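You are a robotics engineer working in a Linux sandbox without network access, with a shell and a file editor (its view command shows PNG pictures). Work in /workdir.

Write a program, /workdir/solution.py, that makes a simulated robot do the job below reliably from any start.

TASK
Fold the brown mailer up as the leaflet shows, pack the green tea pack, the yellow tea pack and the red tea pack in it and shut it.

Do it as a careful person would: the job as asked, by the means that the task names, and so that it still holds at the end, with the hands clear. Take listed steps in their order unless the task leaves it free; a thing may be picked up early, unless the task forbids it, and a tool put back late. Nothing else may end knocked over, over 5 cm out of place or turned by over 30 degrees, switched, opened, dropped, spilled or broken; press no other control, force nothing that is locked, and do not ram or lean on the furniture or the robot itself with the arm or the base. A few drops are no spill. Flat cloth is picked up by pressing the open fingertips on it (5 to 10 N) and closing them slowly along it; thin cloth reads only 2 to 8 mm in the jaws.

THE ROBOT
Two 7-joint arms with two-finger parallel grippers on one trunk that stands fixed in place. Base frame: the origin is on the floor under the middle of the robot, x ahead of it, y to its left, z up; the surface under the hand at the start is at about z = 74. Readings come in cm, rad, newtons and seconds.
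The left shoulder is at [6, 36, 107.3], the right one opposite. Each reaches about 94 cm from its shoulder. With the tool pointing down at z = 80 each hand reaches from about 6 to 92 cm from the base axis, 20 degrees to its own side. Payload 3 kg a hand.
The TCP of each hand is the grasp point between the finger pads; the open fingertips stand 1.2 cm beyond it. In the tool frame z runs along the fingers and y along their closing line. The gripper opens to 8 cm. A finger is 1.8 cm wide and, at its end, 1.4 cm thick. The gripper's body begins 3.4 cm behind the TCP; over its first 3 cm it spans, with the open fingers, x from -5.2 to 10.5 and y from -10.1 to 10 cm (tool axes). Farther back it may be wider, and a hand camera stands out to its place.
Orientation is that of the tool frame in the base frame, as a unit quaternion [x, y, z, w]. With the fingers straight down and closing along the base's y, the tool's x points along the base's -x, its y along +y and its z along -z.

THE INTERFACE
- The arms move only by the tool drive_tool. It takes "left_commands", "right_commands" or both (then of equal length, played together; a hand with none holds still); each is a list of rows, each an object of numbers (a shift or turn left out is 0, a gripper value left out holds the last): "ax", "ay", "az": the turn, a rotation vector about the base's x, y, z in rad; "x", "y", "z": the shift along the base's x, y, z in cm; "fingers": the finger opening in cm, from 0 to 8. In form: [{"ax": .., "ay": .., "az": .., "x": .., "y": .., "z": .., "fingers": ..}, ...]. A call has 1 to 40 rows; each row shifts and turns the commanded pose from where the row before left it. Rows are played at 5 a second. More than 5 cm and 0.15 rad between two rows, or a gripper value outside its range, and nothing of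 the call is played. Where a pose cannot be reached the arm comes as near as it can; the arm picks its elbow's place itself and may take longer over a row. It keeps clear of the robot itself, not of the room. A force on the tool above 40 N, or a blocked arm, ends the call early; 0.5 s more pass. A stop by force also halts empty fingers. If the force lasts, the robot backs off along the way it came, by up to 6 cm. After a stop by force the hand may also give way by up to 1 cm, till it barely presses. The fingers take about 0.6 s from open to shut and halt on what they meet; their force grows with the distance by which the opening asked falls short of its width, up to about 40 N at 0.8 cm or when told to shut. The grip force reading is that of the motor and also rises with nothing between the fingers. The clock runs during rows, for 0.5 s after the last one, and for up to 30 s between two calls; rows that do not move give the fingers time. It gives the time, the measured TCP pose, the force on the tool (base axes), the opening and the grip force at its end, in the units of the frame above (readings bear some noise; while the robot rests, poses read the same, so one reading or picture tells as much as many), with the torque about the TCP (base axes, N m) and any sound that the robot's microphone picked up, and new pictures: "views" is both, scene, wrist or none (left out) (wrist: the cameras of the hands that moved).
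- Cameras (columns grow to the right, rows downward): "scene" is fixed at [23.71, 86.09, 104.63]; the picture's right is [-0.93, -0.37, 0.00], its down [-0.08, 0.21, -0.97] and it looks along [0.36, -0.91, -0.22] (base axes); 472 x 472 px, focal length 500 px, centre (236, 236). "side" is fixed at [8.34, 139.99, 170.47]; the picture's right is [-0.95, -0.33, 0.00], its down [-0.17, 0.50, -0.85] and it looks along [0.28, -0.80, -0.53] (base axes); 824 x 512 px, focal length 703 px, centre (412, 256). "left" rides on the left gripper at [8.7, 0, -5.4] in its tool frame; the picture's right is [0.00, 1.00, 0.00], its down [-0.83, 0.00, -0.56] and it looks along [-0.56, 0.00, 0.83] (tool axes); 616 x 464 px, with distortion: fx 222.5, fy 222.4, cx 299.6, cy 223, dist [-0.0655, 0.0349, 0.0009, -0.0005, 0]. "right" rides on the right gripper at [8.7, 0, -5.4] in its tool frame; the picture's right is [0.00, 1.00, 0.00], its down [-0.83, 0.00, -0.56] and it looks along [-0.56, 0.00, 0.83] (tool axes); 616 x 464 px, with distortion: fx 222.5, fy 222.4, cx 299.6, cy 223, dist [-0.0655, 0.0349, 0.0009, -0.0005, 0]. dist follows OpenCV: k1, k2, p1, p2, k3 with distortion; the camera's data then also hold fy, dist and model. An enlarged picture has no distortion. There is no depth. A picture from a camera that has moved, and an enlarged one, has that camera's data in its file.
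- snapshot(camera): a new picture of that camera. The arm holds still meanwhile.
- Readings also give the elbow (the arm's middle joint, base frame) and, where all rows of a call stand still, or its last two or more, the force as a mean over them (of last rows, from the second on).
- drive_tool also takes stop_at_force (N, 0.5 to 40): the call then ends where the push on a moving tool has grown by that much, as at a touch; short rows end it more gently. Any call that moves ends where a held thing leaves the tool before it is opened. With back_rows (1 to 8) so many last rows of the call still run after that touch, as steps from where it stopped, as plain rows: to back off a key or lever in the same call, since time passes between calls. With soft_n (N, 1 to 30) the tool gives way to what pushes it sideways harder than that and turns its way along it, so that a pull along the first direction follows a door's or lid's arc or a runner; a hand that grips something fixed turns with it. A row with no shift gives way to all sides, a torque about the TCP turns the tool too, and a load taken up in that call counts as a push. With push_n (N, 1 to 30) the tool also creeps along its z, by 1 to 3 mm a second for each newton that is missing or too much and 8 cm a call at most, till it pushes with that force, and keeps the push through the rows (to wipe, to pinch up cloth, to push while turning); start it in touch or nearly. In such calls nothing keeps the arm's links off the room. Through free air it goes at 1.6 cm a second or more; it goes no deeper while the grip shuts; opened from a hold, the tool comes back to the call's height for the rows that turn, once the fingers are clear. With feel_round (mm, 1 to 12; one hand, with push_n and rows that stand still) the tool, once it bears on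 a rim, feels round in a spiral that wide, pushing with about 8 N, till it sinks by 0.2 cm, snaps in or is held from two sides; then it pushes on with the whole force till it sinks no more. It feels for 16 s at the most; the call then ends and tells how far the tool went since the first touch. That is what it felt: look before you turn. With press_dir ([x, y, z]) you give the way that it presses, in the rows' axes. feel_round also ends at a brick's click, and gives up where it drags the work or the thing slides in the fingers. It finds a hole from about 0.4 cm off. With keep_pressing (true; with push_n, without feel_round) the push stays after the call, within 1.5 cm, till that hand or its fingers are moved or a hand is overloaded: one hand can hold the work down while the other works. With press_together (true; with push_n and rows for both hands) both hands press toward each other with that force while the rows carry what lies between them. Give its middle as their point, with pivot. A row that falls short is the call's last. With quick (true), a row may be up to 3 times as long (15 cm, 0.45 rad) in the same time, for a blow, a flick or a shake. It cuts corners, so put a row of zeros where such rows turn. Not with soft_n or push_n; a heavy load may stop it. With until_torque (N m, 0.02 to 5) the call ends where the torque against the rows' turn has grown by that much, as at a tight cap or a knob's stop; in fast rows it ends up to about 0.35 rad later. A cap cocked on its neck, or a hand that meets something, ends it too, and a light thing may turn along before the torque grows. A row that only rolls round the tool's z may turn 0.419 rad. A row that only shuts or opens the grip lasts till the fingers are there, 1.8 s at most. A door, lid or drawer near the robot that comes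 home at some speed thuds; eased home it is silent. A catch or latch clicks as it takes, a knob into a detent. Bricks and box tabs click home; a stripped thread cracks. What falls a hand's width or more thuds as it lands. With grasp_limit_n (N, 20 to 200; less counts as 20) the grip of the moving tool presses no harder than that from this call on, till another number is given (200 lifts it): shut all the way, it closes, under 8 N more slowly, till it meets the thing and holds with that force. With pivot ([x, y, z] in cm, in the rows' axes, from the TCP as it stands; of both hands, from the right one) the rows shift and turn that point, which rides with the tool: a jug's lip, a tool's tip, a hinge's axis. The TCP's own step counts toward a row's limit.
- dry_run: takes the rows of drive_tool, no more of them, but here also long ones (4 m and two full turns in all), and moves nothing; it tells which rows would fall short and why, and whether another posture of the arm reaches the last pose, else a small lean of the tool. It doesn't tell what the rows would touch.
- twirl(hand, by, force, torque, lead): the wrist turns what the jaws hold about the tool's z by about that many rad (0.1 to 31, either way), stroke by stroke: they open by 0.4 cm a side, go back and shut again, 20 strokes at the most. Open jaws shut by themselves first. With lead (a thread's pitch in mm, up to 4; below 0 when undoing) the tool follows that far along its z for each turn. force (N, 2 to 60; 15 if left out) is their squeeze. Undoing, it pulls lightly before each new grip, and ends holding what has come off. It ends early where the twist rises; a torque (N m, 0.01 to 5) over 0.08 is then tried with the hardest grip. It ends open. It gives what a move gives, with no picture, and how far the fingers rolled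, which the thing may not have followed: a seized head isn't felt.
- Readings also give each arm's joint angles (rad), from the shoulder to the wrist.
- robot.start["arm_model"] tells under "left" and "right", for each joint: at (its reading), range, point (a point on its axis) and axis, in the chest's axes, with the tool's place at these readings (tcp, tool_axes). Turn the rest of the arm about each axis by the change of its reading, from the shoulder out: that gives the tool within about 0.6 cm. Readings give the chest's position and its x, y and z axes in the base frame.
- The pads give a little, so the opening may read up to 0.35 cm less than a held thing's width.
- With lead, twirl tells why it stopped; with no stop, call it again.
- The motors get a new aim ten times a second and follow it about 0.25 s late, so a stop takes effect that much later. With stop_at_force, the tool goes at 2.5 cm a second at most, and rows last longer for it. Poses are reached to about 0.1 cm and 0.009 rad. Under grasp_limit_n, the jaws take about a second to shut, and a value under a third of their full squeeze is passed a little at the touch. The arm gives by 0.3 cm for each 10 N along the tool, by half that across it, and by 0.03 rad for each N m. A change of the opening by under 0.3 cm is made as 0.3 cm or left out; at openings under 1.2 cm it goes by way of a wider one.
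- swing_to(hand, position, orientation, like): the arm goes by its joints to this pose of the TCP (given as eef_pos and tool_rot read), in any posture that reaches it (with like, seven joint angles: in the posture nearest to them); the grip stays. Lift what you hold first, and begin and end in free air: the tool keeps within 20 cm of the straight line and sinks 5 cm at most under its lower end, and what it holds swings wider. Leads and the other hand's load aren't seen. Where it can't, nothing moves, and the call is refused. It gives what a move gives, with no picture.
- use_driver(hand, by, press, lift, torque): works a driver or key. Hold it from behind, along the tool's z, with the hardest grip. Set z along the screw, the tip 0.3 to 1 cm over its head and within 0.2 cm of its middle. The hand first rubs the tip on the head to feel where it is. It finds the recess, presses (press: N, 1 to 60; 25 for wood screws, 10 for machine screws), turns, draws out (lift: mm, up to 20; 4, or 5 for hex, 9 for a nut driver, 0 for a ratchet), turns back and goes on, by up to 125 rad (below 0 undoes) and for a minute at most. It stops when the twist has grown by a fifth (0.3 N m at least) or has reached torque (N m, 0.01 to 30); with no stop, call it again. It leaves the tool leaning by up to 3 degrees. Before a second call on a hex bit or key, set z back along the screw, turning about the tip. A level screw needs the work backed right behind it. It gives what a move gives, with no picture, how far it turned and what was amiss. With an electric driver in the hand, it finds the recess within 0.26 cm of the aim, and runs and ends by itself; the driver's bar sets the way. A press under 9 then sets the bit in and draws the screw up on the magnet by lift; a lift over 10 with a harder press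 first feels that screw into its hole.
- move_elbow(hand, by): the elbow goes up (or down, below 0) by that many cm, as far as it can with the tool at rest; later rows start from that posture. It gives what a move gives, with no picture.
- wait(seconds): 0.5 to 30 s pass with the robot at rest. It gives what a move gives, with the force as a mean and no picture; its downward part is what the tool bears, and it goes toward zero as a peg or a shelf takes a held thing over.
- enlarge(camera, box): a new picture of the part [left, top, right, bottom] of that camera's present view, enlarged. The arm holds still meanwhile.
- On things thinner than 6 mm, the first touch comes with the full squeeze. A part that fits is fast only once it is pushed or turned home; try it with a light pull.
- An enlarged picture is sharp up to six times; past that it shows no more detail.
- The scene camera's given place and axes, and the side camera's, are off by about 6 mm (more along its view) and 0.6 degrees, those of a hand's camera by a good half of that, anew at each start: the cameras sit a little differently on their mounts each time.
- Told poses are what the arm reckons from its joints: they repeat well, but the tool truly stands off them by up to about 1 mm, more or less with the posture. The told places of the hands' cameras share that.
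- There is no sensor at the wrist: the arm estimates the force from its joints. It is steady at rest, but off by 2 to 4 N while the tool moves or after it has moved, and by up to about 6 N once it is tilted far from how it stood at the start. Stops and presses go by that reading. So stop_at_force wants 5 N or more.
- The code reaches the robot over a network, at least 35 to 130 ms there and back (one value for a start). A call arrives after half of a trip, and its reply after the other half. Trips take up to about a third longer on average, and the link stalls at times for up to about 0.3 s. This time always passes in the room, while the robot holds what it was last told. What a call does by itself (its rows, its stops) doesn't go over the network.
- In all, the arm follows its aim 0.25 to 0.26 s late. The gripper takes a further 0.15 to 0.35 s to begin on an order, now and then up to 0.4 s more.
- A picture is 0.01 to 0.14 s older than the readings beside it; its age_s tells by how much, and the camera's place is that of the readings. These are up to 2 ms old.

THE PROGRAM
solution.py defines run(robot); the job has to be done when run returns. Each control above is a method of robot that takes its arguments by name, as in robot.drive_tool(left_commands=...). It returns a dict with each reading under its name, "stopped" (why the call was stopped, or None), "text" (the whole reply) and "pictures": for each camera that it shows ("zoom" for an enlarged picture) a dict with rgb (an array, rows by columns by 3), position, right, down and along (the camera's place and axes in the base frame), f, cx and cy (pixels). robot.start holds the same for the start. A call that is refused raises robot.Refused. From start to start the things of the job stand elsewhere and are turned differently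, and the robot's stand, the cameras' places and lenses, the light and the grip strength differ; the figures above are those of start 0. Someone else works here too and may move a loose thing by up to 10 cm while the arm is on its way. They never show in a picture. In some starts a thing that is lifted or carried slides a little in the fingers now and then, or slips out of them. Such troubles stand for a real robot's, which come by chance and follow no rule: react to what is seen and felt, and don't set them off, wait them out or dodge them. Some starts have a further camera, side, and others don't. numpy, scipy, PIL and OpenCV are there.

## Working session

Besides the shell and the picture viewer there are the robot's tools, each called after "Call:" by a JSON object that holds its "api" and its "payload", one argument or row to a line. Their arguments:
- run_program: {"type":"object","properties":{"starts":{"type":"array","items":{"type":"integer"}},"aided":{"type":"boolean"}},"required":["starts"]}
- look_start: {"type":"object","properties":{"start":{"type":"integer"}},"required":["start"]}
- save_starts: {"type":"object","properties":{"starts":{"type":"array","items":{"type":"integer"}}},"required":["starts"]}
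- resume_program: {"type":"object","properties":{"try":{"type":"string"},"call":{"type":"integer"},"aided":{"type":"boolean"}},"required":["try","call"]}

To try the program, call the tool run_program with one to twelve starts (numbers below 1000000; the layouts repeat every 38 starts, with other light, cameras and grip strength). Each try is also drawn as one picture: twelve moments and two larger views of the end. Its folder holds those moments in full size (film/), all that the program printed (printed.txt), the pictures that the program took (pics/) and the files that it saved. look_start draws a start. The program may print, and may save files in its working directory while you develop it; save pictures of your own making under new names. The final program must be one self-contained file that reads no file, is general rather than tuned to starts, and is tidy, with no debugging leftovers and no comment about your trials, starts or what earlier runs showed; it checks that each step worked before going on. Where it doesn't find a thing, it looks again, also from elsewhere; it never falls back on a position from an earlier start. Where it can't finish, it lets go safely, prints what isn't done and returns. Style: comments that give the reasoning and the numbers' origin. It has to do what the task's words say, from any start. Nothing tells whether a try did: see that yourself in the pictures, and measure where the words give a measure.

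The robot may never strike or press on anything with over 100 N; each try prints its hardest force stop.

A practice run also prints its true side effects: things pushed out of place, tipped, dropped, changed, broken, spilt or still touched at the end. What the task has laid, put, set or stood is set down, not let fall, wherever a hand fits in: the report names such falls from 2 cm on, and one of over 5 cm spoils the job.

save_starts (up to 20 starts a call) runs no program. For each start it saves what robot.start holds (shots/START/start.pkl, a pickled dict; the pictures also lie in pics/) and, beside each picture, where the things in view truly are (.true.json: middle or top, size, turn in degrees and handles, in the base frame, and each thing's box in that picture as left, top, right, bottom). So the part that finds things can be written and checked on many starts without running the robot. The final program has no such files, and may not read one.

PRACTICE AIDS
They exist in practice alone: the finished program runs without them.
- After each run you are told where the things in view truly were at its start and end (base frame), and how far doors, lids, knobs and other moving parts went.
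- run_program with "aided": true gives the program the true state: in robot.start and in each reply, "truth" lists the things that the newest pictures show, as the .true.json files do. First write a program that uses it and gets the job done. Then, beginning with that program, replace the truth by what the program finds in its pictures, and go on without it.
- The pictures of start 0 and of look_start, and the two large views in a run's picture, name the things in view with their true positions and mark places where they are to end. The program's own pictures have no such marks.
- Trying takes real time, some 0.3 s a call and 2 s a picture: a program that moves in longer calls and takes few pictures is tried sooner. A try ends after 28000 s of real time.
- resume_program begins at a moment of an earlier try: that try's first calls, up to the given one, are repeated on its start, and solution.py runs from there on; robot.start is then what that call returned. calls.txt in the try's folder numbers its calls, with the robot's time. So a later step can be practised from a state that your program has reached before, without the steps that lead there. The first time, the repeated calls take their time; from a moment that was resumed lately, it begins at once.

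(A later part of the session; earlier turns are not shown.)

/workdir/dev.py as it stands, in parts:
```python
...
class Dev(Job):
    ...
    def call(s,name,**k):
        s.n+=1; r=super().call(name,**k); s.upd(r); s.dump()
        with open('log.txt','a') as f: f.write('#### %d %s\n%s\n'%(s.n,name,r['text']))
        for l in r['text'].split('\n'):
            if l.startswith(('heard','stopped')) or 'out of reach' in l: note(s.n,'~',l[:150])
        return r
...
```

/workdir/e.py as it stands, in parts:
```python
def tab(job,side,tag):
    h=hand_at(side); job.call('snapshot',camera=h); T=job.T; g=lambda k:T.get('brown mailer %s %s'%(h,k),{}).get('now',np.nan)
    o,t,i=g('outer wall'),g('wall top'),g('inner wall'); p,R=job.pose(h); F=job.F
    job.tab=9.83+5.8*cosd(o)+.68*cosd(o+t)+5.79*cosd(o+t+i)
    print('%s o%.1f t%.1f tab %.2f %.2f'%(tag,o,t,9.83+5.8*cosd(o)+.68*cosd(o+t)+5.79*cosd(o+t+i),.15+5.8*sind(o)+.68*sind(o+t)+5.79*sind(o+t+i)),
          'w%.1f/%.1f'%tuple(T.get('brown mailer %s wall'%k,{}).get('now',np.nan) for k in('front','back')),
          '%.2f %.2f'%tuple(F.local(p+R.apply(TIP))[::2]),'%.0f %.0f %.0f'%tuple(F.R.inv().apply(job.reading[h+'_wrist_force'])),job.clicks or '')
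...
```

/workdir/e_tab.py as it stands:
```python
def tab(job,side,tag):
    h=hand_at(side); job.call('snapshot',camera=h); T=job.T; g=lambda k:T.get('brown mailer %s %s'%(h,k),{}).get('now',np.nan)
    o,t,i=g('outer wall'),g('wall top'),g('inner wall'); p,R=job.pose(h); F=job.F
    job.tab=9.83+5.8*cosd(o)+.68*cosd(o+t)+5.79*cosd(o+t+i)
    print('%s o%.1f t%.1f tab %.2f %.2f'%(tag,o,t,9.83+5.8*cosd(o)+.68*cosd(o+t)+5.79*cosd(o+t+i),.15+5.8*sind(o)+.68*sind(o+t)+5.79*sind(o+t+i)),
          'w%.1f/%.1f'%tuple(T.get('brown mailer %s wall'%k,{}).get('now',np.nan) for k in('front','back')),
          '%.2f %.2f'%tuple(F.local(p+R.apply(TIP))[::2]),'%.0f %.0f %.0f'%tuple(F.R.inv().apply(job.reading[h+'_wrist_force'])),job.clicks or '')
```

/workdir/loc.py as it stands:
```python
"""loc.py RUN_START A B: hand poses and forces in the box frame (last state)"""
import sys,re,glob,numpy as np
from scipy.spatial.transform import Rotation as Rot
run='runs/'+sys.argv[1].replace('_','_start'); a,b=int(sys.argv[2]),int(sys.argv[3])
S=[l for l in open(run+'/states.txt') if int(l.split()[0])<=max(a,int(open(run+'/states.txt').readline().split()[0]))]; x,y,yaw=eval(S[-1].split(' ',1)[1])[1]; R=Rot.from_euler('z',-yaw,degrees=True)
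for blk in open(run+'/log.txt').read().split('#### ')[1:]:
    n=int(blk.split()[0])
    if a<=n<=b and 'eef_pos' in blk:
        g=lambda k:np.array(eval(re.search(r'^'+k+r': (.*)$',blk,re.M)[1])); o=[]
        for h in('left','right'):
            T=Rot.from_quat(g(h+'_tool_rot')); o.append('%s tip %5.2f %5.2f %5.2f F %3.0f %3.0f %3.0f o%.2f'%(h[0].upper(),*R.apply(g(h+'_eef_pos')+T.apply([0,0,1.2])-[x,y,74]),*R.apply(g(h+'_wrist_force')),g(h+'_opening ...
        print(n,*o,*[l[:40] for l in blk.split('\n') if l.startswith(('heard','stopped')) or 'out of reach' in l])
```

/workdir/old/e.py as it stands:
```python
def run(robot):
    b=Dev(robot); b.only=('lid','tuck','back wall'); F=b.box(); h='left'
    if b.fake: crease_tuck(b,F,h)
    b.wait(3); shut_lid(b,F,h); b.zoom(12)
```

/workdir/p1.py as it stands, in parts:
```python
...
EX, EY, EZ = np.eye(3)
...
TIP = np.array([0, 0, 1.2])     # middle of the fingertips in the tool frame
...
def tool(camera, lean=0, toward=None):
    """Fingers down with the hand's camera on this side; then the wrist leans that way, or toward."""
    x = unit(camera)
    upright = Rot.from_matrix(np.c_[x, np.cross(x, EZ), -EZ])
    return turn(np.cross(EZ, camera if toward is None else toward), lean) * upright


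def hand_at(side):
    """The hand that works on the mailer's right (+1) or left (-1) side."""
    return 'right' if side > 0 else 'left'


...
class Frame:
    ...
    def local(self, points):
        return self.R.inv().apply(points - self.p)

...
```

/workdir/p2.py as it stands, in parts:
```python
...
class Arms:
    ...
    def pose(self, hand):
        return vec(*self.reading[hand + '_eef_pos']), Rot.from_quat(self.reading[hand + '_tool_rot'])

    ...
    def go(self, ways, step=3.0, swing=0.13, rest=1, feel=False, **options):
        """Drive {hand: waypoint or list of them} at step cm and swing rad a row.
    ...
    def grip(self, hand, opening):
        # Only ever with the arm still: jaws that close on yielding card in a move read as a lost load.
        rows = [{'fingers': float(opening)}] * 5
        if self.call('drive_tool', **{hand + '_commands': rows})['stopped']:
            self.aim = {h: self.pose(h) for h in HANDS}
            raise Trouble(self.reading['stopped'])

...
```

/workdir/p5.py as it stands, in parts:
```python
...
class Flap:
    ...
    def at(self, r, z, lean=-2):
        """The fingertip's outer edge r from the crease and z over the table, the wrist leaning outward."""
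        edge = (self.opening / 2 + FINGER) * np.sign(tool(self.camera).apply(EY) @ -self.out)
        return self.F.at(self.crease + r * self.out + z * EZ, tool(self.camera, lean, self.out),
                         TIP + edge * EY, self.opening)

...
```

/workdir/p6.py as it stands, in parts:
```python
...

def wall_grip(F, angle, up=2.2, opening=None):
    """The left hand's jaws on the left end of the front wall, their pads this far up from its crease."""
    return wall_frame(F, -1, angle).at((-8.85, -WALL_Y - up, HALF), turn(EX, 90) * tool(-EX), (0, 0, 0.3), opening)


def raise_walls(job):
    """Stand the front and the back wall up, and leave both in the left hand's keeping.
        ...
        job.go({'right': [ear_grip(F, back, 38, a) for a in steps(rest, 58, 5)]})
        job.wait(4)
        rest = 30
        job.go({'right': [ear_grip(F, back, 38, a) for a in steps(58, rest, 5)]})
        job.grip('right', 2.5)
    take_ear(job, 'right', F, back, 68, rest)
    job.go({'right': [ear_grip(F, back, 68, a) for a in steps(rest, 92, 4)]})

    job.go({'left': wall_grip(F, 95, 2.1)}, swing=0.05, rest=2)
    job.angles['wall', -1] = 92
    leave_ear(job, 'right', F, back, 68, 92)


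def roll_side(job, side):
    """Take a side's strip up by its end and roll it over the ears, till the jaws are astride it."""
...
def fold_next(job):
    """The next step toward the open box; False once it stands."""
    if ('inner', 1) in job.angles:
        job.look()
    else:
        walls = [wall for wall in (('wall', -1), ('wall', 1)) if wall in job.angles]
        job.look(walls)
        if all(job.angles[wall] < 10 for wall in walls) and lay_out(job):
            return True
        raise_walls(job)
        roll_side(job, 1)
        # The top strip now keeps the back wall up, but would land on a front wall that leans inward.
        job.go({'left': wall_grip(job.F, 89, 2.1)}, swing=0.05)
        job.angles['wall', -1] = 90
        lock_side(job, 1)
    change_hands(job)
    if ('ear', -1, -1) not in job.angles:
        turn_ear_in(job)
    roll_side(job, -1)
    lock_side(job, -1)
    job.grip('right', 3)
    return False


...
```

Call:
{"api": "run_program", "payload": {
  "starts": [13,15,17,18,20,21],
  "aided": true
}}

```text
start 13: the program ran to its end; ended at 566 s after 297 calls; force stops 3, the hardest at 40 N; side effects: none; picture: runs/109_start13/film.png
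truly, at the start (base frame, cm): brown mailer middle [58.1, -1.9, 74.1], turned -85.0 degrees; green tea pack middle [57.3, 26.9, 75.5], turned 72.0 degrees; brown mailer inside top [58.5, -1.9, 74.3], turned -85.0 degrees; yellow tea pack middle [66.4, -37.0, 75.5], turned 53.0 degrees; red tea pack middle [78.6, -23.9, 75.5], turned 179.0 degrees; brown mailer right front ear middle [50.4, -14.7, 74.1], turned to -0.0 degrees (shut 90.0, open 0.0); brown mailer right inner wall middle [59.6, -21.0, 74.1], turned to 0.0 degrees (shut 90.0, open 0.0); brown mailer right wall top middle [59.4, -17.8, 74.1], turned to 0.0 degrees (shut 90.0, open 0.0); brown mailer right outer wall middle [59.1, -14.6, 74.1], turned to -0.0 degrees (shut 90.0, open 0.0); brown mailer left inner wall middle [56.5, 17.2, 74.1], turned to 0.0 degrees (shut 90.0, open 0.0); brown mailer left wall top middle [56.8, 14.0, 74.1], turned to 0.0 degrees (shut 90.0, open 0.0); brown mailer left front ear middle [48.4, 9.5, 74.1], turned to -0.0 degrees (shut 90.0, open 0.0); brown mailer left outer wall middle [57.0, 10.8, 74.1], turned to -0.0 degrees (shut 90.0, open 0.0); brown mailer right back ear middle [67.7, -13.3, 74.1], turned to 0.0 degrees (shut 90.0, open 0.0); brown mailer left back ear middle [65.7, 10.9, 74.1], turned to 0.0 degrees (shut 90.0, open 0.0); brown mailer front wall middle [49.3, -2.6, 74.1], turned to 0.0 degrees (shut 90.0, open 0.0)
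truly, at the end (base frame, cm): brown mailer middle [52.4, 0.6, 74.1], turned -106.0 degrees; green tea pack middle [60.8, 37.1, 75.5], turned 71.0 degrees; brown mailer inside top [52.8, 0.5, 74.3], turned -106.0 degrees; yellow tea pack middle [66.4, -37.0, 75.5], turned 53.0 degrees; red tea pack middle [79.0, -28.9, 75.5], turned 179.0 degrees; brown mailer right lid wing middle [62.8, -13.7, 82.5], turned to 0.0 degrees (shut 90.0, open 0.0); brown mailer right inner wall middle [49.2, -10.4, 80.7], turned to 60.8 degrees (shut 90.0, open 0.0); brown mailer right wall top middle [48.6, -12.6, 78.8], turned to 36.6 degrees (shut 90.0, open 0.0); brown mailer left front ear middle [48.5, 14.4, 76.4], turned to 0.1 degrees (shut 90.0, open 0.0); brown mailer left inner wall middle [57.7, 19.0, 74.3], turned to 1.2 degrees (shut 90.0, open 0.0); brown mailer right back ear middle [55.3, -10.9, 77.9], turned to 72.4 degrees (shut 90.0, open 0.0); brown mailer right outer wall middle [49.1, -10.7, 76.3], turned to 47.6 degrees (shut 90.0, open 0.0); brown mailer left wall top middle [56.8, 16.0, 74.2], turned to 1.1 degrees (shut 90.0, open 0.0); brown mailer right front ear middle [44.5, -7.0, 77.9], turned to 89.5 degrees (shut 90.0, open 0.0); brown mailer left outer wall middle [55.9, 12.9, 74.2], turned to 0.3 degrees (shut 90.0, open 0.0); brown mailer left back ear middle [60.7, 8.0, 78.0], turned to 92.1 degrees (shut 90.0, open 0.0)
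truly, parts that move: brown mailer right front ear turns from 90 (shut) to 0 (open) degrees: -0 at the start, -0 to 156.8 on the way, 89.5 at the end; brown mailer right inner wall turns from 90 (shut) to 0 (open) degrees: 0 at the start, 0 to 115.5 on the way, 60.8 at the end; brown mailer right wall top turns from 90 (shut) to 0 (open) degrees: 0 at the start, 0 to 70.1 on the way, 36.6 at the end; brown mailer right outer wall turns from 90 (shut) to 0 (open) degrees: -0 at the start, -0 to 90.3 on the way, 47.6 at the end; brown mailer left inner wall turns from 90 (shut) to 0 (open) degrees: 0 at the start, 0 to 1.3 on the way, 1.2 at the end; brown mailer left wall top turns from 90 (shut) to 0 (open) degrees: 0 at the start, 0 to 1.7 on the way, 1.1 at the end; brown mailer left front ear turns from 90 (shut) to 0 (open) degrees: -0 at the start, -0.8 to 0.1 on the way, 0.1 at the end; brown mailer left outer wall turns from 90 (shut) to 0 (open) degrees: -0 at the start, -0 to 2.4 on the way, 0.3 at the end
Trying again, as the tabs on the right have not clicked home.
Trying again, as the mailer is not where it was.
Trying again, as the mailer is not where it was.
Trying again, as the mailer is not where it was.
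Trying again, as the mailer is not where it was.
Trying again, as the mailer is not where it was.
STOP 297 folding the box the mailer is not where it was

start 15: the program ran to its end; ended at 543 s after 280 calls; force stops 3, the hardest at 41 N; side effects: none; picture: runs/109_start15/film.png
truly, at the start (base frame, cm): brown mailer middle [47.0, -11.9, 74.1], turned -61.0 degrees; green tea pack middle [62.5, 20.8, 75.5], turned -22.0 degrees; brown mailer inside top [47.4, -11.8, 74.3], turned -61.0 degrees; yellow tea pack middle [49.7, -44.4, 75.5], turned 116.0 degrees; red tea pack middle [64.1, -38.6, 75.5], turned 160.0 degrees; brown mailer left lid wing middle [57.2, 6.0, 74.1], turned to 0.0 degrees (shut 90.0, open 0.0); brown mailer right front ear middle [45.3, -26.7, 74.1], turned to -0.0 degrees (shut 90.0, open 0.0); brown mailer lid middle [62.3, -3.5, 74.1], turned to -0.0 degrees (shut 90.0, open 0.0); brown mailer left back ear middle [48.8, 2.8, 74.1], turned to 0.0 degrees (shut 90.0, open 0.0); brown mailer back wall middle [54.7, -7.7, 74.1], turned to -0.0 degrees (shut 90.0, open 0.0); brown mailer tuck flap middle [69.5, 0.5, 74.1], turned to -0.0 degrees (shut 90.0, open 0.0); brown mailer right inner wall middle [56.3, -28.7, 74.1], turned to 0.0 degrees (shut 90.0, open 0.0); brown mailer right wall top middle [54.7, -25.9, 74.1], turned to 0.0 degrees (shut 90.0, open 0.0); brown mailer right outer wall middle [53.2, -23.1, 74.1], turned to -0.0 degrees (shut 90.0, open 0.0); brown mailer left outer wall middle [40.9, -0.8, 74.1], turned to -0.0 degrees (shut 90.0, open 0.0); brown mailer right lid wing middle [67.6, -13.0, 74.1], turned to 0.0 degrees (shut 90.0, open 0.0)
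truly, at the end (base frame, cm): brown mailer middle [51.6, -0.8, 74.1], turned -106.0 degrees; green tea pack middle [68.8, 27.9, 75.5], turned -22.0 degrees; brown mailer inside top [51.9, -0.9, 74.3], turned -106.0 degrees; yellow tea pack middle [49.7, -44.4, 75.5], turned 116.0 degrees; red tea pack middle [64.1, -38.6, 75.5], turned 160.0 degrees; brown mailer right lid wing middle [62.1, -15.2, 82.3], turned to 0.2 degrees (shut 90.0, open 0.0); brown mailer right wall top middle [47.8, -13.7, 79.1], turned to 35.4 degrees (shut 90.0, open 0.0); brown mailer right inner wall middle [48.5, -11.3, 80.7], turned to 65.7 degrees (shut 90.0, open 0.0); brown mailer right back ear middle [54.5, -11.9, 77.9], turned to 84.1 degrees (shut 90.0, open 0.0); brown mailer left front ear middle [47.7, 12.9, 76.4], turned to 0.2 degrees (shut 90.0, open 0.0); brown mailer right outer wall middle [48.3, -12.0, 76.4], turned to 51.8 degrees (shut 90.0, open 0.0); brown mailer left inner wall middle [57.0, 17.6, 74.3], turned to 0.9 degrees (shut 90.0, open 0.0); brown mailer right front ear middle [43.6, -8.4, 77.9], turned to 89.6 degrees (shut 90.0, open 0.0); brown mailer left wall top middle [56.1, 14.5, 74.2], turned to 1.2 degrees (shut 90.0, open 0.0); brown mailer tuck flap middle [70.8, -6.5, 88.0], turned to -0.0 degrees (shut 90.0, open 0.0); brown mailer left outer wall middle [55.2, 11.4, 74.2], turned to 0.4 degrees (shut 90.0, open 0.0)
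truly, parts that move: brown mailer left lid wing turns from 90 (shut) to 0 (open) degrees: 0 at the start, 0 to 0.1 on the way, 0.1 at the end; brown mailer right front ear turns from 90 (shut) to 0 (open) degrees: -0 at the start, -0 to 157.7 on the way, 89.6 at the end; brown mailer lid turns from 90 (shut) to 0 (open) degrees: -0 at the start, -1.5 to -0 on the way, -1.5 at the end; brown mailer left back ear turns from 90 (shut) to 0 (open) degrees: 0 at the start, 0 to 157.3 on the way, 91.5 at the end; brown mailer back wall turns from 90 (shut) to 0 (open) degrees: -0 at the start, -0 to 87.4 on the way, 45.3 at the end; brown mailer tuck flap turns from 90 (shut) to 0 (open) degrees: -0 at the start, -0 to -0 on the way, -0 at the end; brown mailer right inner wall turns from 90 (shut) to 0 (open) degrees: 0 at the start, 0 to 116 on the way, 65.7 at the end; brown mailer right wall top turns from 90 (shut) to 0 (open) degrees: 0 at the start, 0 to 70.9 on the way, 35.4 at the end
Trying again, as the tabs on the right have not clicked home.
Trying again, as the mailer is not where it was.
Trying again, as the mailer is not where it was.
Trying again, as the mailer is not where it was.
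Trying again, as the mailer is not where it was.
Trying again, as the mailer is not where it was.
STOP 280 folding the box the mailer is not where it was

start 17: the program ran to its end; ended at 540 s after 296 calls; force stops 3, the hardest at 40 N; side effects: none; picture: runs/109_start17/film.png
truly, at the start (base frame, cm): brown mailer middle [50.2, 6.8, 74.1], turned -86.0 degrees; green tea pack middle [48.0, 37.8, 75.5], turned -171.0 degrees; brown mailer inside top [50.6, 6.8, 74.3], turned -86.0 degrees; yellow tea pack middle [64.1, -25.7, 75.5], turned 89.0 degrees; red tea pack middle [67.5, -16.0, 75.5], turned -171.0 degrees; brown mailer left back ear middle [58.0, 19.4, 74.1], turned to 0.0 degrees (shut 90.0, open 0.0); brown mailer left wall top middle [49.1, 22.7, 74.1], turned to 0.0 degrees (shut 90.0, open 0.0); brown mailer left outer wall middle [49.3, 19.5, 74.1], turned to -0.0 degrees (shut 90.0, open 0.0); brown mailer left inner wall middle [48.9, 25.9, 74.1], turned to 0.0 degrees (shut 90.0, open 0.0); brown mailer left lid wing middle [67.0, 18.8, 74.1], turned to 0.0 degrees (shut 90.0, open 0.0); brown mailer left front ear middle [40.7, 18.2, 74.1], turned to -0.0 degrees (shut 90.0, open 0.0); brown mailer back wall middle [59.0, 7.4, 74.1], turned to -0.0 degrees (shut 90.0, open 0.0); brown mailer right inner wall middle [51.6, -12.4, 74.1], turned to 0.0 degrees (shut 90.0, open 0.0); brown mailer lid middle [67.6, 8.0, 74.1], turned to -0.0 degrees (shut 90.0, open 0.0); brown mailer right wall top middle [51.4, -9.2, 74.1], turned to 0.0 degrees (shut 90.0, open 0.0); brown mailer front wall middle [41.5, 6.1, 74.1], turned to 0.0 degrees (shut 90.0, open 0.0)
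truly, at the end (base frame, cm): brown mailer middle [51.6, -0.2, 74.1], turned -105.0 degrees; green tea pack middle [48.0, 37.8, 75.5], turned -171.0 degrees; brown mailer inside top [52.0, -0.3, 74.3], turned -105.0 degrees; yellow tea pack middle [64.8, -32.3, 75.5], turned 88.0 degrees; red tea pack middle [77.0, -24.9, 75.5], turned -171.0 degrees; brown mailer right lid wing middle [62.6, -14.5, 82.2], turned to 0.2 degrees (shut 90.0, open 0.0); brown mailer right inner wall middle [48.6, -11.1, 80.7], turned to 62.7 degrees (shut 90.0, open 0.0); brown mailer right wall top middle [48.0, -13.4, 78.9], turned to 36.1 degrees (shut 90.0, open 0.0); brown mailer left front ear middle [47.5, 13.4, 76.4], turned to -0.1 degrees (shut 90.0, open 0.0); brown mailer right back ear middle [54.8, -11.6, 77.9], turned to 75.1 degrees (shut 90.0, open 0.0); brown mailer left inner wall middle [56.7, 18.3, 74.4], turned to 1.0 degrees (shut 90.0, open 0.0); brown mailer right outer wall middle [48.5, -11.6, 76.3], turned to 48.6 degrees (shut 90.0, open 0.0); brown mailer left wall top middle [55.8, 15.2, 74.2], turned to 1.2 degrees (shut 90.0, open 0.0); brown mailer right front ear middle [43.8, -8.0, 77.9], turned to 89.7 degrees (shut 90.0, open 0.0); brown mailer left outer wall middle [55.0, 12.1, 74.2], turned to 0.6 degrees (shut 90.0, open 0.0); brown mailer tuck flap middle [71.1, -5.6, 87.8], turned to -0.0 degrees (shut 90.0, open 0.0)
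truly, parts that move: brown mailer left back ear turns from 90 (shut) to 0 (open) degrees: 0 at the start, 0 to 158.5 on the way, 91.8 at the end; brown mailer left wall top turns from 90 (shut) to 0 (open) degrees: 0 at the start, 0 to 1.5 on the way, 1.2 at the end; brown mailer left outer wall turns from 90 (shut) to 0 (open) degrees: -0 at the start, -0 to 2.4 on the way, 0.6 at the end; brown mailer left inner wall turns from 90 (shut) to 0 (open) degrees: 0 at the start, 0 to 1 on the way, 1 at the end; brown mailer left lid wing turns from 90 (shut) to 0 (open) degrees: 0 at the start, 0 to 0.1 on the way, 0.1 at the end; brown mailer left front ear turns from 90 (shut) to 0 (open) degrees: -0 at the start, -0.3 to -0 on the way, -0.1 at the end; brown mailer back wall turns from 90 (shut) to 0 (open) degrees: -0 at the start, -0 to 88 on the way, 44.2 at the end; brown mailer right inner wall turns from 90 (shut) to 0 (open) degrees: 0 at the start, 0 to 115.7 on the way, 62.7 at the end
Trying again, as the tabs on the right have not clicked home.
Trying again, as the mailer is not where it was.
Trying again, as the mailer is not where it was.
Trying again, as the mailer is not where it was.
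Trying again, as the mailer is not where it was.
Trying again, as the mailer is not where it was.
STOP 296 folding the box the mailer is not where it was

start 18: the program ran to its end; ended at 484 s after 258 calls; force stops 3, the hardest at 42 N; side effects: none; picture: runs/109_start18/film.png
truly, at the start (base frame, cm): brown mailer middle [55.4, -2.9, 74.1], turned -88.0 degrees; green tea pack middle [71.9, 24.2, 75.5], turned -17.0 degrees; brown mailer inside top [55.8, -2.9, 74.3], turned -88.0 degrees; yellow tea pack middle [80.5, -32.2, 75.5], turned 80.0 degrees; red tea pack middle [70.2, -40.5, 75.5], turned 92.0 degrees; brown mailer left inner wall middle [54.7, 16.2, 74.1], turned to 0.0 degrees (shut 90.0, open 0.0); brown mailer left wall top middle [54.8, 13.1, 74.1], turned to 0.0 degrees (shut 90.0, open 0.0); brown mailer left front ear middle [46.3, 8.9, 74.1], turned to -0.0 degrees (shut 90.0, open 0.0); brown mailer left outer wall middle [54.9, 9.8, 74.1], turned to -0.0 degrees (shut 90.0, open 0.0); brown mailer right inner wall middle [56.1, -22.1, 74.1], turned to 0.0 degrees (shut 90.0, open 0.0); brown mailer right wall top middle [55.9, -18.9, 74.1], turned to 0.0 degrees (shut 90.0, open 0.0); brown mailer left back ear middle [63.6, 9.5, 74.1], turned to 0.0 degrees (shut 90.0, open 0.0); brown mailer right outer wall middle [55.8, -15.7, 74.1], turned to -0.0 degrees (shut 90.0, open 0.0); brown mailer right back ear middle [64.5, -14.7, 74.1], turned to 0.0 degrees (shut 90.0, open 0.0); brown mailer front wall middle [46.6, -3.2, 74.1], turned to 0.0 degrees (shut 90.0, open 0.0); brown mailer right front ear middle [47.1, -15.3, 74.1], turned to -0.0 degrees (shut 90.0, open 0.0)
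truly, at the end (base frame, cm): brown mailer middle [51.5, -0.8, 74.1], turned -106.0 degrees; green tea pack middle [74.1, 26.0, 75.5], turned -17.0 degrees; brown mailer inside top [51.8, -0.9, 74.3], turned -106.0 degrees; yellow tea pack middle [80.5, -32.2, 75.5], turned 80.0 degrees; red tea pack middle [70.2, -40.5, 75.5], turned 92.0 degrees; brown mailer right lid wing middle [62.3, -15.2, 82.2], turned to 0.2 degrees (shut 90.0, open 0.0); brown mailer right inner wall middle [48.4, -11.5, 80.9], turned to 61.9 degrees (shut 90.0, open 0.0); brown mailer right wall top middle [47.7, -13.8, 79.0], turned to 34.8 degrees (shut 90.0, open 0.0); brown mailer right back ear middle [54.6, -12.2, 77.9], turned to 76.9 degrees (shut 90.0, open 0.0); brown mailer left front ear middle [47.6, 12.9, 76.4], turned to 0.4 degrees (shut 90.0, open 0.0); brown mailer right outer wall middle [48.2, -12.0, 76.4], turned to 51.2 degrees (shut 90.0, open 0.0); brown mailer left inner wall middle [56.8, 17.6, 74.4], turned to 1.3 degrees (shut 90.0, open 0.0); brown mailer right front ear middle [43.6, -8.4, 77.9], turned to 89.5 degrees (shut 90.0, open 0.0); brown mailer left wall top middle [55.9, 14.6, 74.2], turned to 1.2 degrees (shut 90.0, open 0.0); brown mailer tuck flap middle [71.0, -6.4, 87.7], turned to -0.0 degrees (shut 90.0, open 0.0); brown mailer left outer wall middle [55.0, 11.5, 74.2], turned to 0.8 degrees (shut 90.0, open 0.0)
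truly, parts that move: brown mailer left inner wall turns from 90 (shut) to 0 (open) degrees: 0 at the start, 0 to 1.3 on the way, 1.3 at the end; brown mailer left wall top turns from 90 (shut) to 0 (open) degrees: 0 at the start, 0 to 1.5 on the way, 1.2 at the end; brown mailer left front ear turns from 90 (shut) to 0 (open) degrees: -0 at the start, -0.8 to 0.4 on the way, 0.4 at the end; brown mailer left outer wall turns from 90 (shut) to 0 (open) degrees: -0 at the start, -0 to 2.4 on the way, 0.8 at the end; brown mailer right inner wall turns from 90 (shut) to 0 (open) degrees: 0 at the start, 0 to 115.9 on the way, 61.9 at the end; brown mailer right wall top turns from 90 (shut) to 0 (open) degrees: 0 at the start, 0 to 70 on the way, 34.8 at the end; brown mailer left back ear turns from 90 (shut) to 0 (open) degrees: 0 at the start, 0 to 157.5 on the way, 91.1 at the end; brown mailer right outer wall turns from 90 (shut) to 0 (open) degrees: -0 at the start, -0 to 90.3 on the way, 51.2 at the end
Trying again, as the tabs on the right have not clicked home.
Trying again, as the mailer is not where it was.
Trying again, as the mailer is not where it was.
Trying again, as the mailer is not where it was.
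Trying again, as the mailer is not where it was.
Trying again, as the mailer is not where it was.
STOP 258 folding the box the mailer is not where it was

start 20: the program ran to its end; ended at 520 s after 279 calls; force stops 2, the hardest at 41 N; side effects: none; picture: runs/109_start20/film.png
truly, at the start (base frame, cm): brown mailer middle [55.3, 1.6, 74.1], turned -79.0 degrees; green tea pack middle [69.2, 38.8, 75.5], turned 112.0 degrees; brown mailer inside top [55.7, 1.7, 74.3], turned -79.0 degrees; yellow tea pack middle [62.2, -33.7, 75.5], turned 123.0 degrees; red tea pack middle [49.3, -26.9, 75.5], turned -174.0 degrees; brown mailer left back ear middle [61.4, 15.1, 74.1], turned to 0.0 degrees (shut 90.0, open 0.0); brown mailer left lid wing middle [70.4, 15.6, 74.1], turned to 0.0 degrees (shut 90.0, open 0.0); brown mailer left wall top middle [52.1, 17.3, 74.1], turned to 0.0 degrees (shut 90.0, open 0.0); brown mailer left outer wall middle [52.8, 14.1, 74.1], turned to -0.0 degrees (shut 90.0, open 0.0); brown mailer left inner wall middle [51.5, 20.4, 74.1], turned to 0.0 degrees (shut 90.0, open 0.0); brown mailer right inner wall middle [59.0, -17.2, 74.1], turned to 0.0 degrees (shut 90.0, open 0.0); brown mailer right wall top middle [58.4, -14.1, 74.1], turned to 0.0 degrees (shut 90.0, open 0.0); brown mailer back wall middle [63.9, 3.3, 74.1], turned to -0.0 degrees (shut 90.0, open 0.0); brown mailer right outer wall middle [57.8, -10.9, 74.1], turned to -0.0 degrees (shut 90.0, open 0.0); brown mailer lid middle [72.4, 5.0, 74.1], turned to -0.0 degrees (shut 90.0, open 0.0); brown mailer left front ear middle [44.4, 11.7, 74.1], turned to -0.0 degrees (shut 90.0, open 0.0)
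truly, at the end (base frame, cm): brown mailer middle [51.4, -0.6, 74.1], turned -106.0 degrees; green tea pack middle [69.2, 38.8, 75.5], turned 112.0 degrees; brown mailer inside top [51.7, -0.7, 74.3], turned -106.0 degrees; yellow tea pack middle [62.2, -33.7, 75.5], turned 123.0 degrees; red tea pack middle [51.2, -32.8, 75.5], turned -174.0 degrees; brown mailer right lid wing middle [62.1, -15.0, 82.2], turned to 0.2 degrees (shut 90.0, open 0.0); brown mailer right inner wall middle [48.3, -11.1, 80.7], turned to 65.5 degrees (shut 90.0, open 0.0); brown mailer right wall top middle [47.6, -13.5, 79.1], turned to 34.5 degrees (shut 90.0, open 0.0); brown mailer right back ear middle [54.4, -11.7, 77.9], turned to 83.8 degrees (shut 90.0, open 0.0); brown mailer left front ear middle [47.5, 13.1, 76.4], turned to -0.0 degrees (shut 90.0, open 0.0); brown mailer left inner wall middle [56.7, 17.8, 74.4], turned to 1.2 degrees (shut 90.0, open 0.0); brown mailer right outer wall middle [48.1, -11.8, 76.4], turned to 51.9 degrees (shut 90.0, open 0.0); brown mailer left wall top middle [55.8, 14.7, 74.2], turned to 1.1 degrees (shut 90.0, open 0.0); brown mailer right front ear middle [43.5, -8.2, 77.9], turned to 89.4 degrees (shut 90.0, open 0.0); brown mailer tuck flap middle [70.8, -6.3, 87.8], turned to -0.0 degrees (shut 90.0, open 0.0); brown mailer left outer wall middle [54.9, 11.6, 74.2], turned to 0.4 degrees (shut 90.0, open 0.0)
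truly, parts that move: brown mailer left back ear turns from 90 (shut) to 0 (open) degrees: 0 at the start, 0 to 157.6 on the way, 90.1 at the end; brown mailer left lid wing turns from 90 (shut) to 0 (open) degrees: 0 at the start, 0 to 0.1 on the way, 0.1 at the end; brown mailer left wall top turns from 90 (shut) to 0 (open) degrees: 0 at the start, 0 to 1.2 on the way, 1.1 at the end; brown mailer left outer wall turns from 90 (shut) to 0 (open) degrees: -0 at the start, -0 to 2.4 on the way, 0.4 at the end; brown mailer left inner wall turns from 90 (shut) to 0 (open) degrees: 0 at the start, 0 to 1.3 on the way, 1.2 at the end; brown mailer right inner wall turns from 90 (shut) to 0 (open) degrees: 0 at the start, 0 to 118.4 on the way, 65.5 at the end; brown mailer right wall top turns from 90 (shut) to 0 (open) degrees: 0 at the start, 0 to 70.8 on the way, 34.5 at the end; brown mailer back wall turns from 90 (shut) to 0 (open) degrees: -0 at the start, -0 to 86.3 on the way, 44.6 at the end
Trying again, as the tabs on the right have not clicked home.
Trying again, as the mailer is not where it was.
Trying again, as the mailer is not where it was.
Trying again, as the mailer is not where it was.
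Trying again, as the mailer is not where it was.
Trying again, as the mailer is not where it was.
STOP 279 folding the box the mailer is not where it was

start 21: the program ran to its end; ended at 515 s after 280 calls; force stops 3, the hardest at 41 N; side effects: none; picture: runs/109_start21/film.png
truly, at the start (base frame, cm): brown mailer middle [50.9, 2.2, 74.1], turned -85.0 degrees; green tea pack middle [63.6, 34.4, 75.5], turned 176.0 degrees; brown mailer inside top [51.3, 2.2, 74.3], turned -85.0 degrees; yellow tea pack middle [56.8, -32.9, 75.5], turned 111.0 degrees; red tea pack middle [71.9, -18.0, 75.5], turned -33.0 degrees; brown mailer left back ear middle [58.6, 14.9, 74.1], turned to 0.0 degrees (shut 90.0, open 0.0); brown mailer left lid wing middle [67.6, 14.3, 74.1], turned to 0.0 degrees (shut 90.0, open 0.0); brown mailer right inner wall middle [52.4, -16.9, 74.1], turned to 0.0 degrees (shut 90.0, open 0.0); brown mailer left inner wall middle [49.4, 21.3, 74.1], turned to 0.0 degrees (shut 90.0, open 0.0); brown mailer left wall top middle [49.7, 18.1, 74.1], turned to 0.0 degrees (shut 90.0, open 0.0); brown mailer left outer wall middle [49.9, 14.9, 74.1], turned to -0.0 degrees (shut 90.0, open 0.0); brown mailer right wall top middle [52.2, -13.8, 74.1], turned to 0.0 degrees (shut 90.0, open 0.0); brown mailer right outer wall middle [51.9, -10.5, 74.1], turned to -0.0 degrees (shut 90.0, open 0.0); brown mailer lid middle [68.3, 3.5, 74.1], turned to -0.0 degrees (shut 90.0, open 0.0); brown mailer back wall middle [59.7, 2.9, 74.1], turned to -0.0 degrees (shut 90.0, open 0.0); brown mailer right front ear middle [43.2, -10.6, 74.1], turned to -0.0 degrees (shut 90.0, open 0.0)
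truly, at the end (base frame, cm): brown mailer middle [51.4, -0.4, 74.1], turned -106.0 degrees; green tea pack middle [63.6, 34.4, 75.5], turned 176.0 degrees; brown mailer inside top [51.8, -0.5, 74.3], turned -106.0 degrees; yellow tea pack middle [56.8, -32.9, 75.5], turned 111.0 degrees; red tea pack middle [77.8, -24.1, 75.5], turned -33.0 degrees; brown mailer right lid wing middle [62.2, -14.6, 82.4], turned to 0.1 degrees (shut 90.0, open 0.0); brown mailer right wall top middle [47.8, -13.4, 79.0], turned to 36.7 degrees (shut 90.0, open 0.0); brown mailer right inner wall middle [48.5, -10.9, 80.6], turned to 65.3 degrees (shut 90.0, open 0.0); brown mailer left front ear middle [47.4, 13.3, 76.4], turned to 0.2 degrees (shut 90.0, open 0.0); brown mailer right back ear middle [54.6, -11.4, 77.9], turned to 84.3 degrees (shut 90.0, open 0.0); brown mailer left inner wall middle [56.6, 18.1, 74.4], turned to 1.2 degrees (shut 90.0, open 0.0); brown mailer right outer wall middle [48.3, -11.6, 76.4], turned to 51.2 degrees (shut 90.0, open 0.0); brown mailer left wall top middle [55.7, 15.0, 74.2], turned to 1.2 degrees (shut 90.0, open 0.0); brown mailer right front ear middle [43.6, -8.2, 77.9], turned to 86.3 degrees (shut 90.0, open 0.0); brown mailer tuck flap middle [70.7, -5.8, 88.0], turned to -0.0 degrees (shut 90.0, open 0.0); brown mailer left outer wall middle [54.9, 11.9, 74.2], turned to 0.6 degrees (shut 90.0, open 0.0)
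truly, parts that move: brown mailer left back ear turns from 90 (shut) to 0 (open) degrees: 0 at the start, 0 to 157.9 on the way, 90.9 at the end; brown mailer left lid wing turns from 90 (shut) to 0 (open) degrees: 0 at the start, 0 to 0.1 on the way, 0.1 at the end; brown mailer right inner wall turns from 90 (shut) to 0 (open) degrees: 0 at the start, 0 to 116 on the way, 65.3 at the end; brown mailer left inner wall turns from 90 (shut) to 0 (open) degrees: 0 at the start, 0 to 1.2 on the way, 1.2 at the end; brown mailer left wall top turns from 90 (shut) to 0 (open) degrees: 0 at the start, -0.1 to 2.6 on the way, 1.2 at the end; brown mailer left outer wall turns from 90 (shut) to 0 (open) degrees: -0 at the start, -0 to 2.4 on the way, 0.6 at the end; brown mailer right wall top turns from 90 (shut) to 0 (open) degrees: 0 at the start, 0 to 70.1 on the way, 36.7 at the end; brown mailer right outer wall turns from 90 (shut) to 0 (open) degrees: -0 at the start, -0 to 90.3 on the way, 51.2 at the end
Trying again, as the tabs on the right have not clicked home.
Trying again, as the mailer is not where it was.
Trying again, as the mailer is not where it was.
Trying again, as the mailer is not where it was.
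Trying again, as the mailer is not where it was.
Trying again, as the mailer is not where it was.
STOP 280 folding the box the mailer is not where it was
```

```bash
cd /workdir && grep -n ">> lock" runs/109_start1[38]/notes.txt; N=$(grep ">> lock" runs/109_start18/notes.txt | head -1 | cut -d' ' -f1); python loc.py 109_18 $((N-2)) $((N+24)) | cut -c1-170; grep " -\?[0-9]* *$" /dev/null; sed -n "/^$((N-40)) /,/^$((N+30)) /p" runs/109_start18/notes.txt | head
```

```text
runs/109_start13/notes.txt:80:189 >> lock_side 1
runs/109_start18/notes.txt:71:173 >> lock_side 1
171 L tip -8.92 -5.72  1.54 F  -2   2   5 o0.28 R tip  9.37 -0.50  6.18 F   2  -1   6 o5.92
172 L tip -8.87 -5.77  1.57 F  -1   2   6 o0.28 R tip  9.52 -0.49  2.62 F  -2   1   4 o5.98
173 L tip -8.82 -5.89  1.44 F   3   2   3 o0.28 R tip  9.54 -0.48  2.61 F  -2  -0   3 o5.98
174 L tip -8.88 -5.93  1.45 F   2   2   4 o0.28 R tip  9.48 -0.51  2.11 F  -1  -0   4 o5.95
175 L tip -8.87 -5.96  1.46 F   2   1   3 o0.28 R tip  9.56 -0.56  2.04 F  -2   1   1 o0.91
176 L tip -8.88 -5.97  1.45 F   2   2   3 o0.28 R tip  9.55 -0.51  1.74 F   3  -2  21 o0.91
177 L tip -8.70 -6.02  1.44 F   7   2   2 o0.28 R tip  9.84 -0.56  1.68 F -14  -1  17 o1.65
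178 L tip -8.69 -6.03  1.44 F   7   3   2 o0.28 R tip  9.85 -0.56  1.66 F -14  -0  32 o1.65
179 L tip -8.79 -5.94  1.46 F   3   0   4 o0.28 R tip  9.51 -0.49  2.03 F  -2   1  -1 o1.65
180 L tip -8.85 -5.94  1.46 F   2  -0   4 o0.28 R tip  9.53 -0.47  2.03 F  -1   1   0 o0.88
181 L tip -8.84 -5.94  1.45 F   2   1   3 o0.28 R tip  9.57 -0.46  1.93 F   1  -3  24 o0.91
182 L tip -8.69 -6.00  1.44 F   6   2   2 o0.28 R tip  9.85 -0.52  1.70 F -13  -1  17 o1.65
183 L tip -8.65 -6.02  1.45 F   2   2   2 o0.28 R tip  9.80 -0.53  1.73 F  -1  -2   6 o1.61 stopped in row 9 (right hand): the force
184 L tip -8.67 -5.98  1.49 F   1   2   1 o0.28 R tip  9.46 -0.43  1.93 F   1   0   2 o1.61
185 L tip -8.83 -6.00  1.48 F  -3   1   2 o0.28 R tip  9.60 -0.38  1.97 F   4   1   1 o0.91
186 L tip -8.82 -6.01  1.45 F  -3   2   0 o0.28 R tip  9.61 -0.37  1.73 F   6  -2  22 o0.91
187 L tip -8.69 -6.01  1.52 F  -0   1   1 o0.28 R tip  9.73 -0.37  1.68 F  -8   0  19 o1.61
188 L tip -8.62 -6.01  1.47 F   3   1   1 o0.28 R tip  9.66 -0.39  1.75 F  -1  -1   4 o1.61 stopped in row 9 (right hand): the force
189 L tip -8.64 -5.98  1.48 F   2   0   2 o0.28 R tip  9.51 -0.47  1.98 F  -2   1  -1 o1.61
190 L tip -8.79 -5.95  1.46 F  -2  -0   2 o0.28 R tip  9.64 -0.41  1.96 F   1   2   0 o0.91
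191 L tip -8.78 -5.96  1.45 F  -2   0   1 o0.28 R tip  9.62 -0.35  1.75 F   3  -0  23 o0.91
192 L tip -8.41 -5.97  1.55 F   9   2   1 o0.28 R tip 10.17 -0.40  1.70 F -15   0  19 o1.68
193 L tip -8.37 -5.95  1.53 F   3   0   1 o0.28 R tip 10.06 -0.44  1.72 F  -3  -0   4 o1.65 stopped in row 8 (right hand): the force
194 L tip -8.46 -5.95  1.57 F  -1  -1   2 o0.28 R tip  9.64 -0.35  1.94 F   3   2   2 o1.68
195 L tip -8.43 -5.94  1.66 F   0   1   2 o0.28 R tip  9.55 -0.44  8.05 F   0   1   1 o1.61 stopped in row 5 (right hand): the held 
196 L tip -8.41 -5.92  1.68 F   0   0   2 o0.28 R tip  9.55 -0.38 14.03 F  -0  -1   2 o1.61
197 L tip -8.41 -5.93  1.65 F   1   0   1 o7.98 R tip  9.54 -0.37 14.02 F  -0  -1   2 o1.61
```

```bash
cd /workdir && grep ">> " runs/109_start18/notes.txt | sed -n 1,12p; sed -i 's/^def wall_grip(F, angle, up=2.2, opening=None):/def wall_grip(F, angle, up=2.0, opening=None):/; s/wall_grip(F, 95, 2.1)/wall_grip(F, 94)/; s/wall_grip(job.F, 89, 2.1)/wall_grip(job.F, 89)/' p6.py; grep -n wall_grip p6.py
cat e_tab.py > e.py && cat >> e.py <<'E'
def run(robot):
    job=Dev(robot); side=1; hand=hand_at(side); F=job.F
    raise_walls(job); roll_side(job,1)
    def mid(z,X=9.45,o=None): return F.at((side * X, -.5 - 0.17 * max(0, 1.65 - z), z), tool(-EY),TIP,o)
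    def L(tag):
        job.call('snapshot',camera='left'); p,R=job.pose('left'); print('%.1f %.2f'%(90-57.3*(F.R.inv()*R).apply(EZ)[1],F.local(p)[2]-1.2),end=' '); tab(job,side,tag)
    print(job.n); L('rolled')
    job.go({hand:mid(2.1)},step=.3); job.grip(hand,.7); job.go({hand: mid(.7)}, step=0.12, feel=True); L('pressed')
    for a in (92,91.3,90.6,90,89.3):
        job.go({'left': wall_grip(F, a)}, swing=0.01, rest=2); L('wall%.1f'%a)
E
./mk res 109_start18 126 e.py
```

```text
16 >> set_aside green
33 >> fold_ear [(1, -1), (1, 1), (-1, 1)]
58 >> slide_blank [(1, -1)]
75 >> fold_ear [(1, 1), (-1, 1)]
100 >> fold_ear [(-1, 1)]
125 >> raise_walls
158 >> roll_side 1
173 >> lock_side 1
194 >> let_go
205 >> raise_walls
210 >> let_go
215 >> raise_walls
3:def wall_grip(F, angle, up=2.0, opening=None):
24:    job.hover({'left': wall_grip(F, 65, 9, 2)})
25:    job.go({'left': wall_grip(F, 65, 9)})
26:    job.go({'left': wall_grip(F, 65)}, step=1)
30:    job.go({'left': [wall_grip(F, a) for a in steps(65, 83, 4)]})
49:    job.go({'left': wall_grip(F, 94)}, swing=0.05, rest=2)
148:        job.go({'left': wall_grip(job.F, 89)}, swing=0.05)
```

```bash
cd /workdir && ./mk res 109_start18 125 e.py
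```

```text
(no output)
```

Call:
{"api": "resume_program", "payload": {
  "try": "109_start18",
  "call": 125,
  "aided": true
}}

```text
start 18: the program ran to its end; ended at 336 s after 69 calls; force stops 0; side effects: parcel front is still touched; parcel left front ear is still touched; parcel right side is still touched; parcel right inner is still touched; parcel right roll is still touched; picture: runs/110_start18/film.png
truly, at the start (base frame, cm): brown mailer middle [55.4, -2.9, 74.1], turned -88.0 degrees; green tea pack middle [71.9, 24.2, 75.5], turned -17.0 degrees; brown mailer inside top [55.8, -2.9, 74.3], turned -88.0 degrees; yellow tea pack middle [80.5, -32.2, 75.5], turned 80.0 degrees; red tea pack middle [70.2, -40.5, 75.5], turned 92.0 degrees; brown mailer left inner wall middle [54.7, 16.2, 74.1], turned to 0.0 degrees (shut 90.0, open 0.0); brown mailer left wall top middle [54.8, 13.1, 74.1], turned to 0.0 degrees (shut 90.0, open 0.0); brown mailer left front ear middle [46.3, 8.9, 74.1], turned to -0.0 degrees (shut 90.0, open 0.0); brown mailer left outer wall middle [54.9, 9.8, 74.1], turned to -0.0 degrees (shut 90.0, open 0.0); brown mailer right inner wall middle [56.1, -22.1, 74.1], turned to 0.0 degrees (shut 90.0, open 0.0); brown mailer right wall top middle [55.9, -18.9, 74.1], turned to 0.0 degrees (shut 90.0, open 0.0); brown mailer left back ear middle [63.6, 9.5, 74.1], turned to 0.0 degrees (shut 90.0, open 0.0); brown mailer right outer wall middle [55.8, -15.7, 74.1], turned to -0.0 degrees (shut 90.0, open 0.0); brown mailer right back ear middle [64.5, -14.7, 74.1], turned to 0.0 degrees (shut 90.0, open 0.0); brown mailer front wall middle [46.6, -3.2, 74.1], turned to 0.0 degrees (shut 90.0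, open 0.0); brown mailer right front ear middle [47.1, -15.3, 74.1], turned to -0.0 degrees (shut 90.0, open 0.0)
truly, at the end (base frame, cm): brown mailer middle [51.4, 0.2, 74.1], turned -104.0 degrees; green tea pack middle [74.1, 26.0, 75.5], turned -17.0 degrees; brown mailer inside top [51.8, 0.1, 74.3], turned -104.0 degrees; yellow tea pack middle [80.5, -32.2, 75.5], turned 80.0 degrees; red tea pack middle [70.2, -40.5, 75.5], turned 92.0 degrees; brown mailer right outer wall middle [49.0, -9.3, 77.1], turned to 89.8 degrees (shut 90.0, open 0.0); brown mailer right inner wall middle [49.2, -8.7, 77.2], turned to 99.9 degrees (shut 90.0, open 0.0); brown mailer right front ear middle [45.9, -8.2, 77.0], turned to 89.5 degrees (shut 90.0, open 0.0); brown mailer left front ear middle [48.7, 13.4, 76.9], turned to -0.3 degrees (shut 90.0, open 0.0); brown mailer right wall top middle [49.1, -9.0, 80.0], turned to 80.5 degrees (shut 90.0, open 0.0); brown mailer right back ear middle [52.4, -9.9, 77.0], turned to 89.5 degrees (shut 90.0, open 0.0); brown mailer left outer wall middle [54.6, 12.6, 74.2], turned to 0.7 degrees (shut 90.0, open 0.0); brown mailer front wall middle [45.7, 1.7, 77.0], turned to 88.9 degrees (shut 90.0, open 0.0); brown mailer left back ear middle [57.1, 8.5, 77.0], turned to 91.2 degrees (shut 90.0, open 0.0); brown mailer left wall top middle [55.4, 15.7, 74.2], turned to -0.0 degrees (shut 90.0, open 0.0); brown mailer right lid wing middle [55.1, -11.9, 85.8], turned to 0.2 degrees (shut 90.0, open 0.0)
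truly, parts that move: brown mailer left inner wall turns from 90 (shut) to 0 (open) degrees: 0 at the start, 0 to 0 on the way, 0 at the end; brown mailer left wall top turns from 90 (shut) to 0 (open) degrees: 0 at the start, 0 to 0 on the way, -0 at the end; brown mailer left front ear turns from 90 (shut) to 0 (open) degrees: -0 at the start, -0.8 to 0.3 on the way, -0.3 at the end; brown mailer left outer wall turns from 90 (shut) to 0 (open) degrees: -0 at the start, -0 to 0.8 on the way, 0.7 at the end; brown mailer right inner wall turns from 90 (shut) to 0 (open) degrees: 0 at the start, 0 to 108 on the way, 99.9 at the end; brown mailer right wall top turns from 90 (shut) to 0 (open) degrees: 0 at the start, 0 to 80.5 on the way, 80.5 at the end; brown mailer left back ear turns from 90 (shut) to 0 (open) degrees: 0 at the start, 0 to 157.5 on the way, 91.2 at the end; brown mailer right outer wall turns from 90 (shut) to 0 (open) degrees: -0 at the start, -0 to 89.9 on the way, 89.8 at the end
172
92.7 1.37 rolled o87.4 t79.9 tab 5.94 1.48 w91.4/87.7 9.46 2.67 -1 -0 3 
92.1 1.30 pressed o89.8 t80.2 tab 9.20 0.28 w91.3/87.7 9.51 1.58 4 -8 29 2
91.6 1.31 wall92.0 o89.8 t80.2 tab 9.19 0.28 w91.0/87.7 9.48 1.57 4 -8 28 2
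91.2 1.31 wall91.3 o89.8 t80.3 tab 9.20 0.28 w90.7/87.7 9.47 1.57 3 -8 28 2
90.6 1.31 wall90.6 o89.8 t80.4 tab 9.20 0.28 w90.1/87.7 9.47 1.57 2 -5 25 2
90.0 1.31 wall90.0 o89.8 t80.4 tab 9.19 0.28 w89.5/87.7 9.47 1.57 2 -5 25 2
89.3 1.31 wall89.3 o89.8 t80.5 tab 9.20 0.27 w88.9/87.7 9.46 1.57 2 -5 25 2
```

```bash
cd /workdir && sed -i 's/wall_grip(F, 94)/wall_grip(F, 92)/' p6.py
cat e_tab.py > e.py && cat >> e.py <<'E'
def run(robot):
    job=Dev(robot); side=1; hand=hand_at(side); F=job.F
    def L(tag):
        job.call('snapshot',camera='left'); p,R=job.pose('left'); print('%.1f %.2f'%(90-57.3*(F.R.inv()*R).apply(EZ)[1],F.local(p)[2]-1.2),end=' '); tab(job,side,tag)
    raise_walls(job); L('walls'); roll_side(job,1)
    def mid(z,X=9.45,o=None): return F.at((side * X, -.5 - 0.17 * max(0, 1.65 - z), z), tool(-EY),TIP,o)
    print(job.n); L('rolled')
    for a in (91.3,90.6,90):
        job.go({'left': wall_grip(F, a)}, swing=0.01, rest=3); L('wall%.1f'%a)
    job.go({hand:mid(2.1)},step=.3); job.grip(hand,.7); L('sq')
    for z in (1.5,1.2,.9,.6): job.go({hand: mid(z)}, step=0.12, feel=True); L('pressed')
E
./mk res 109_start18 125 e.py
```

```text
(no output)
```

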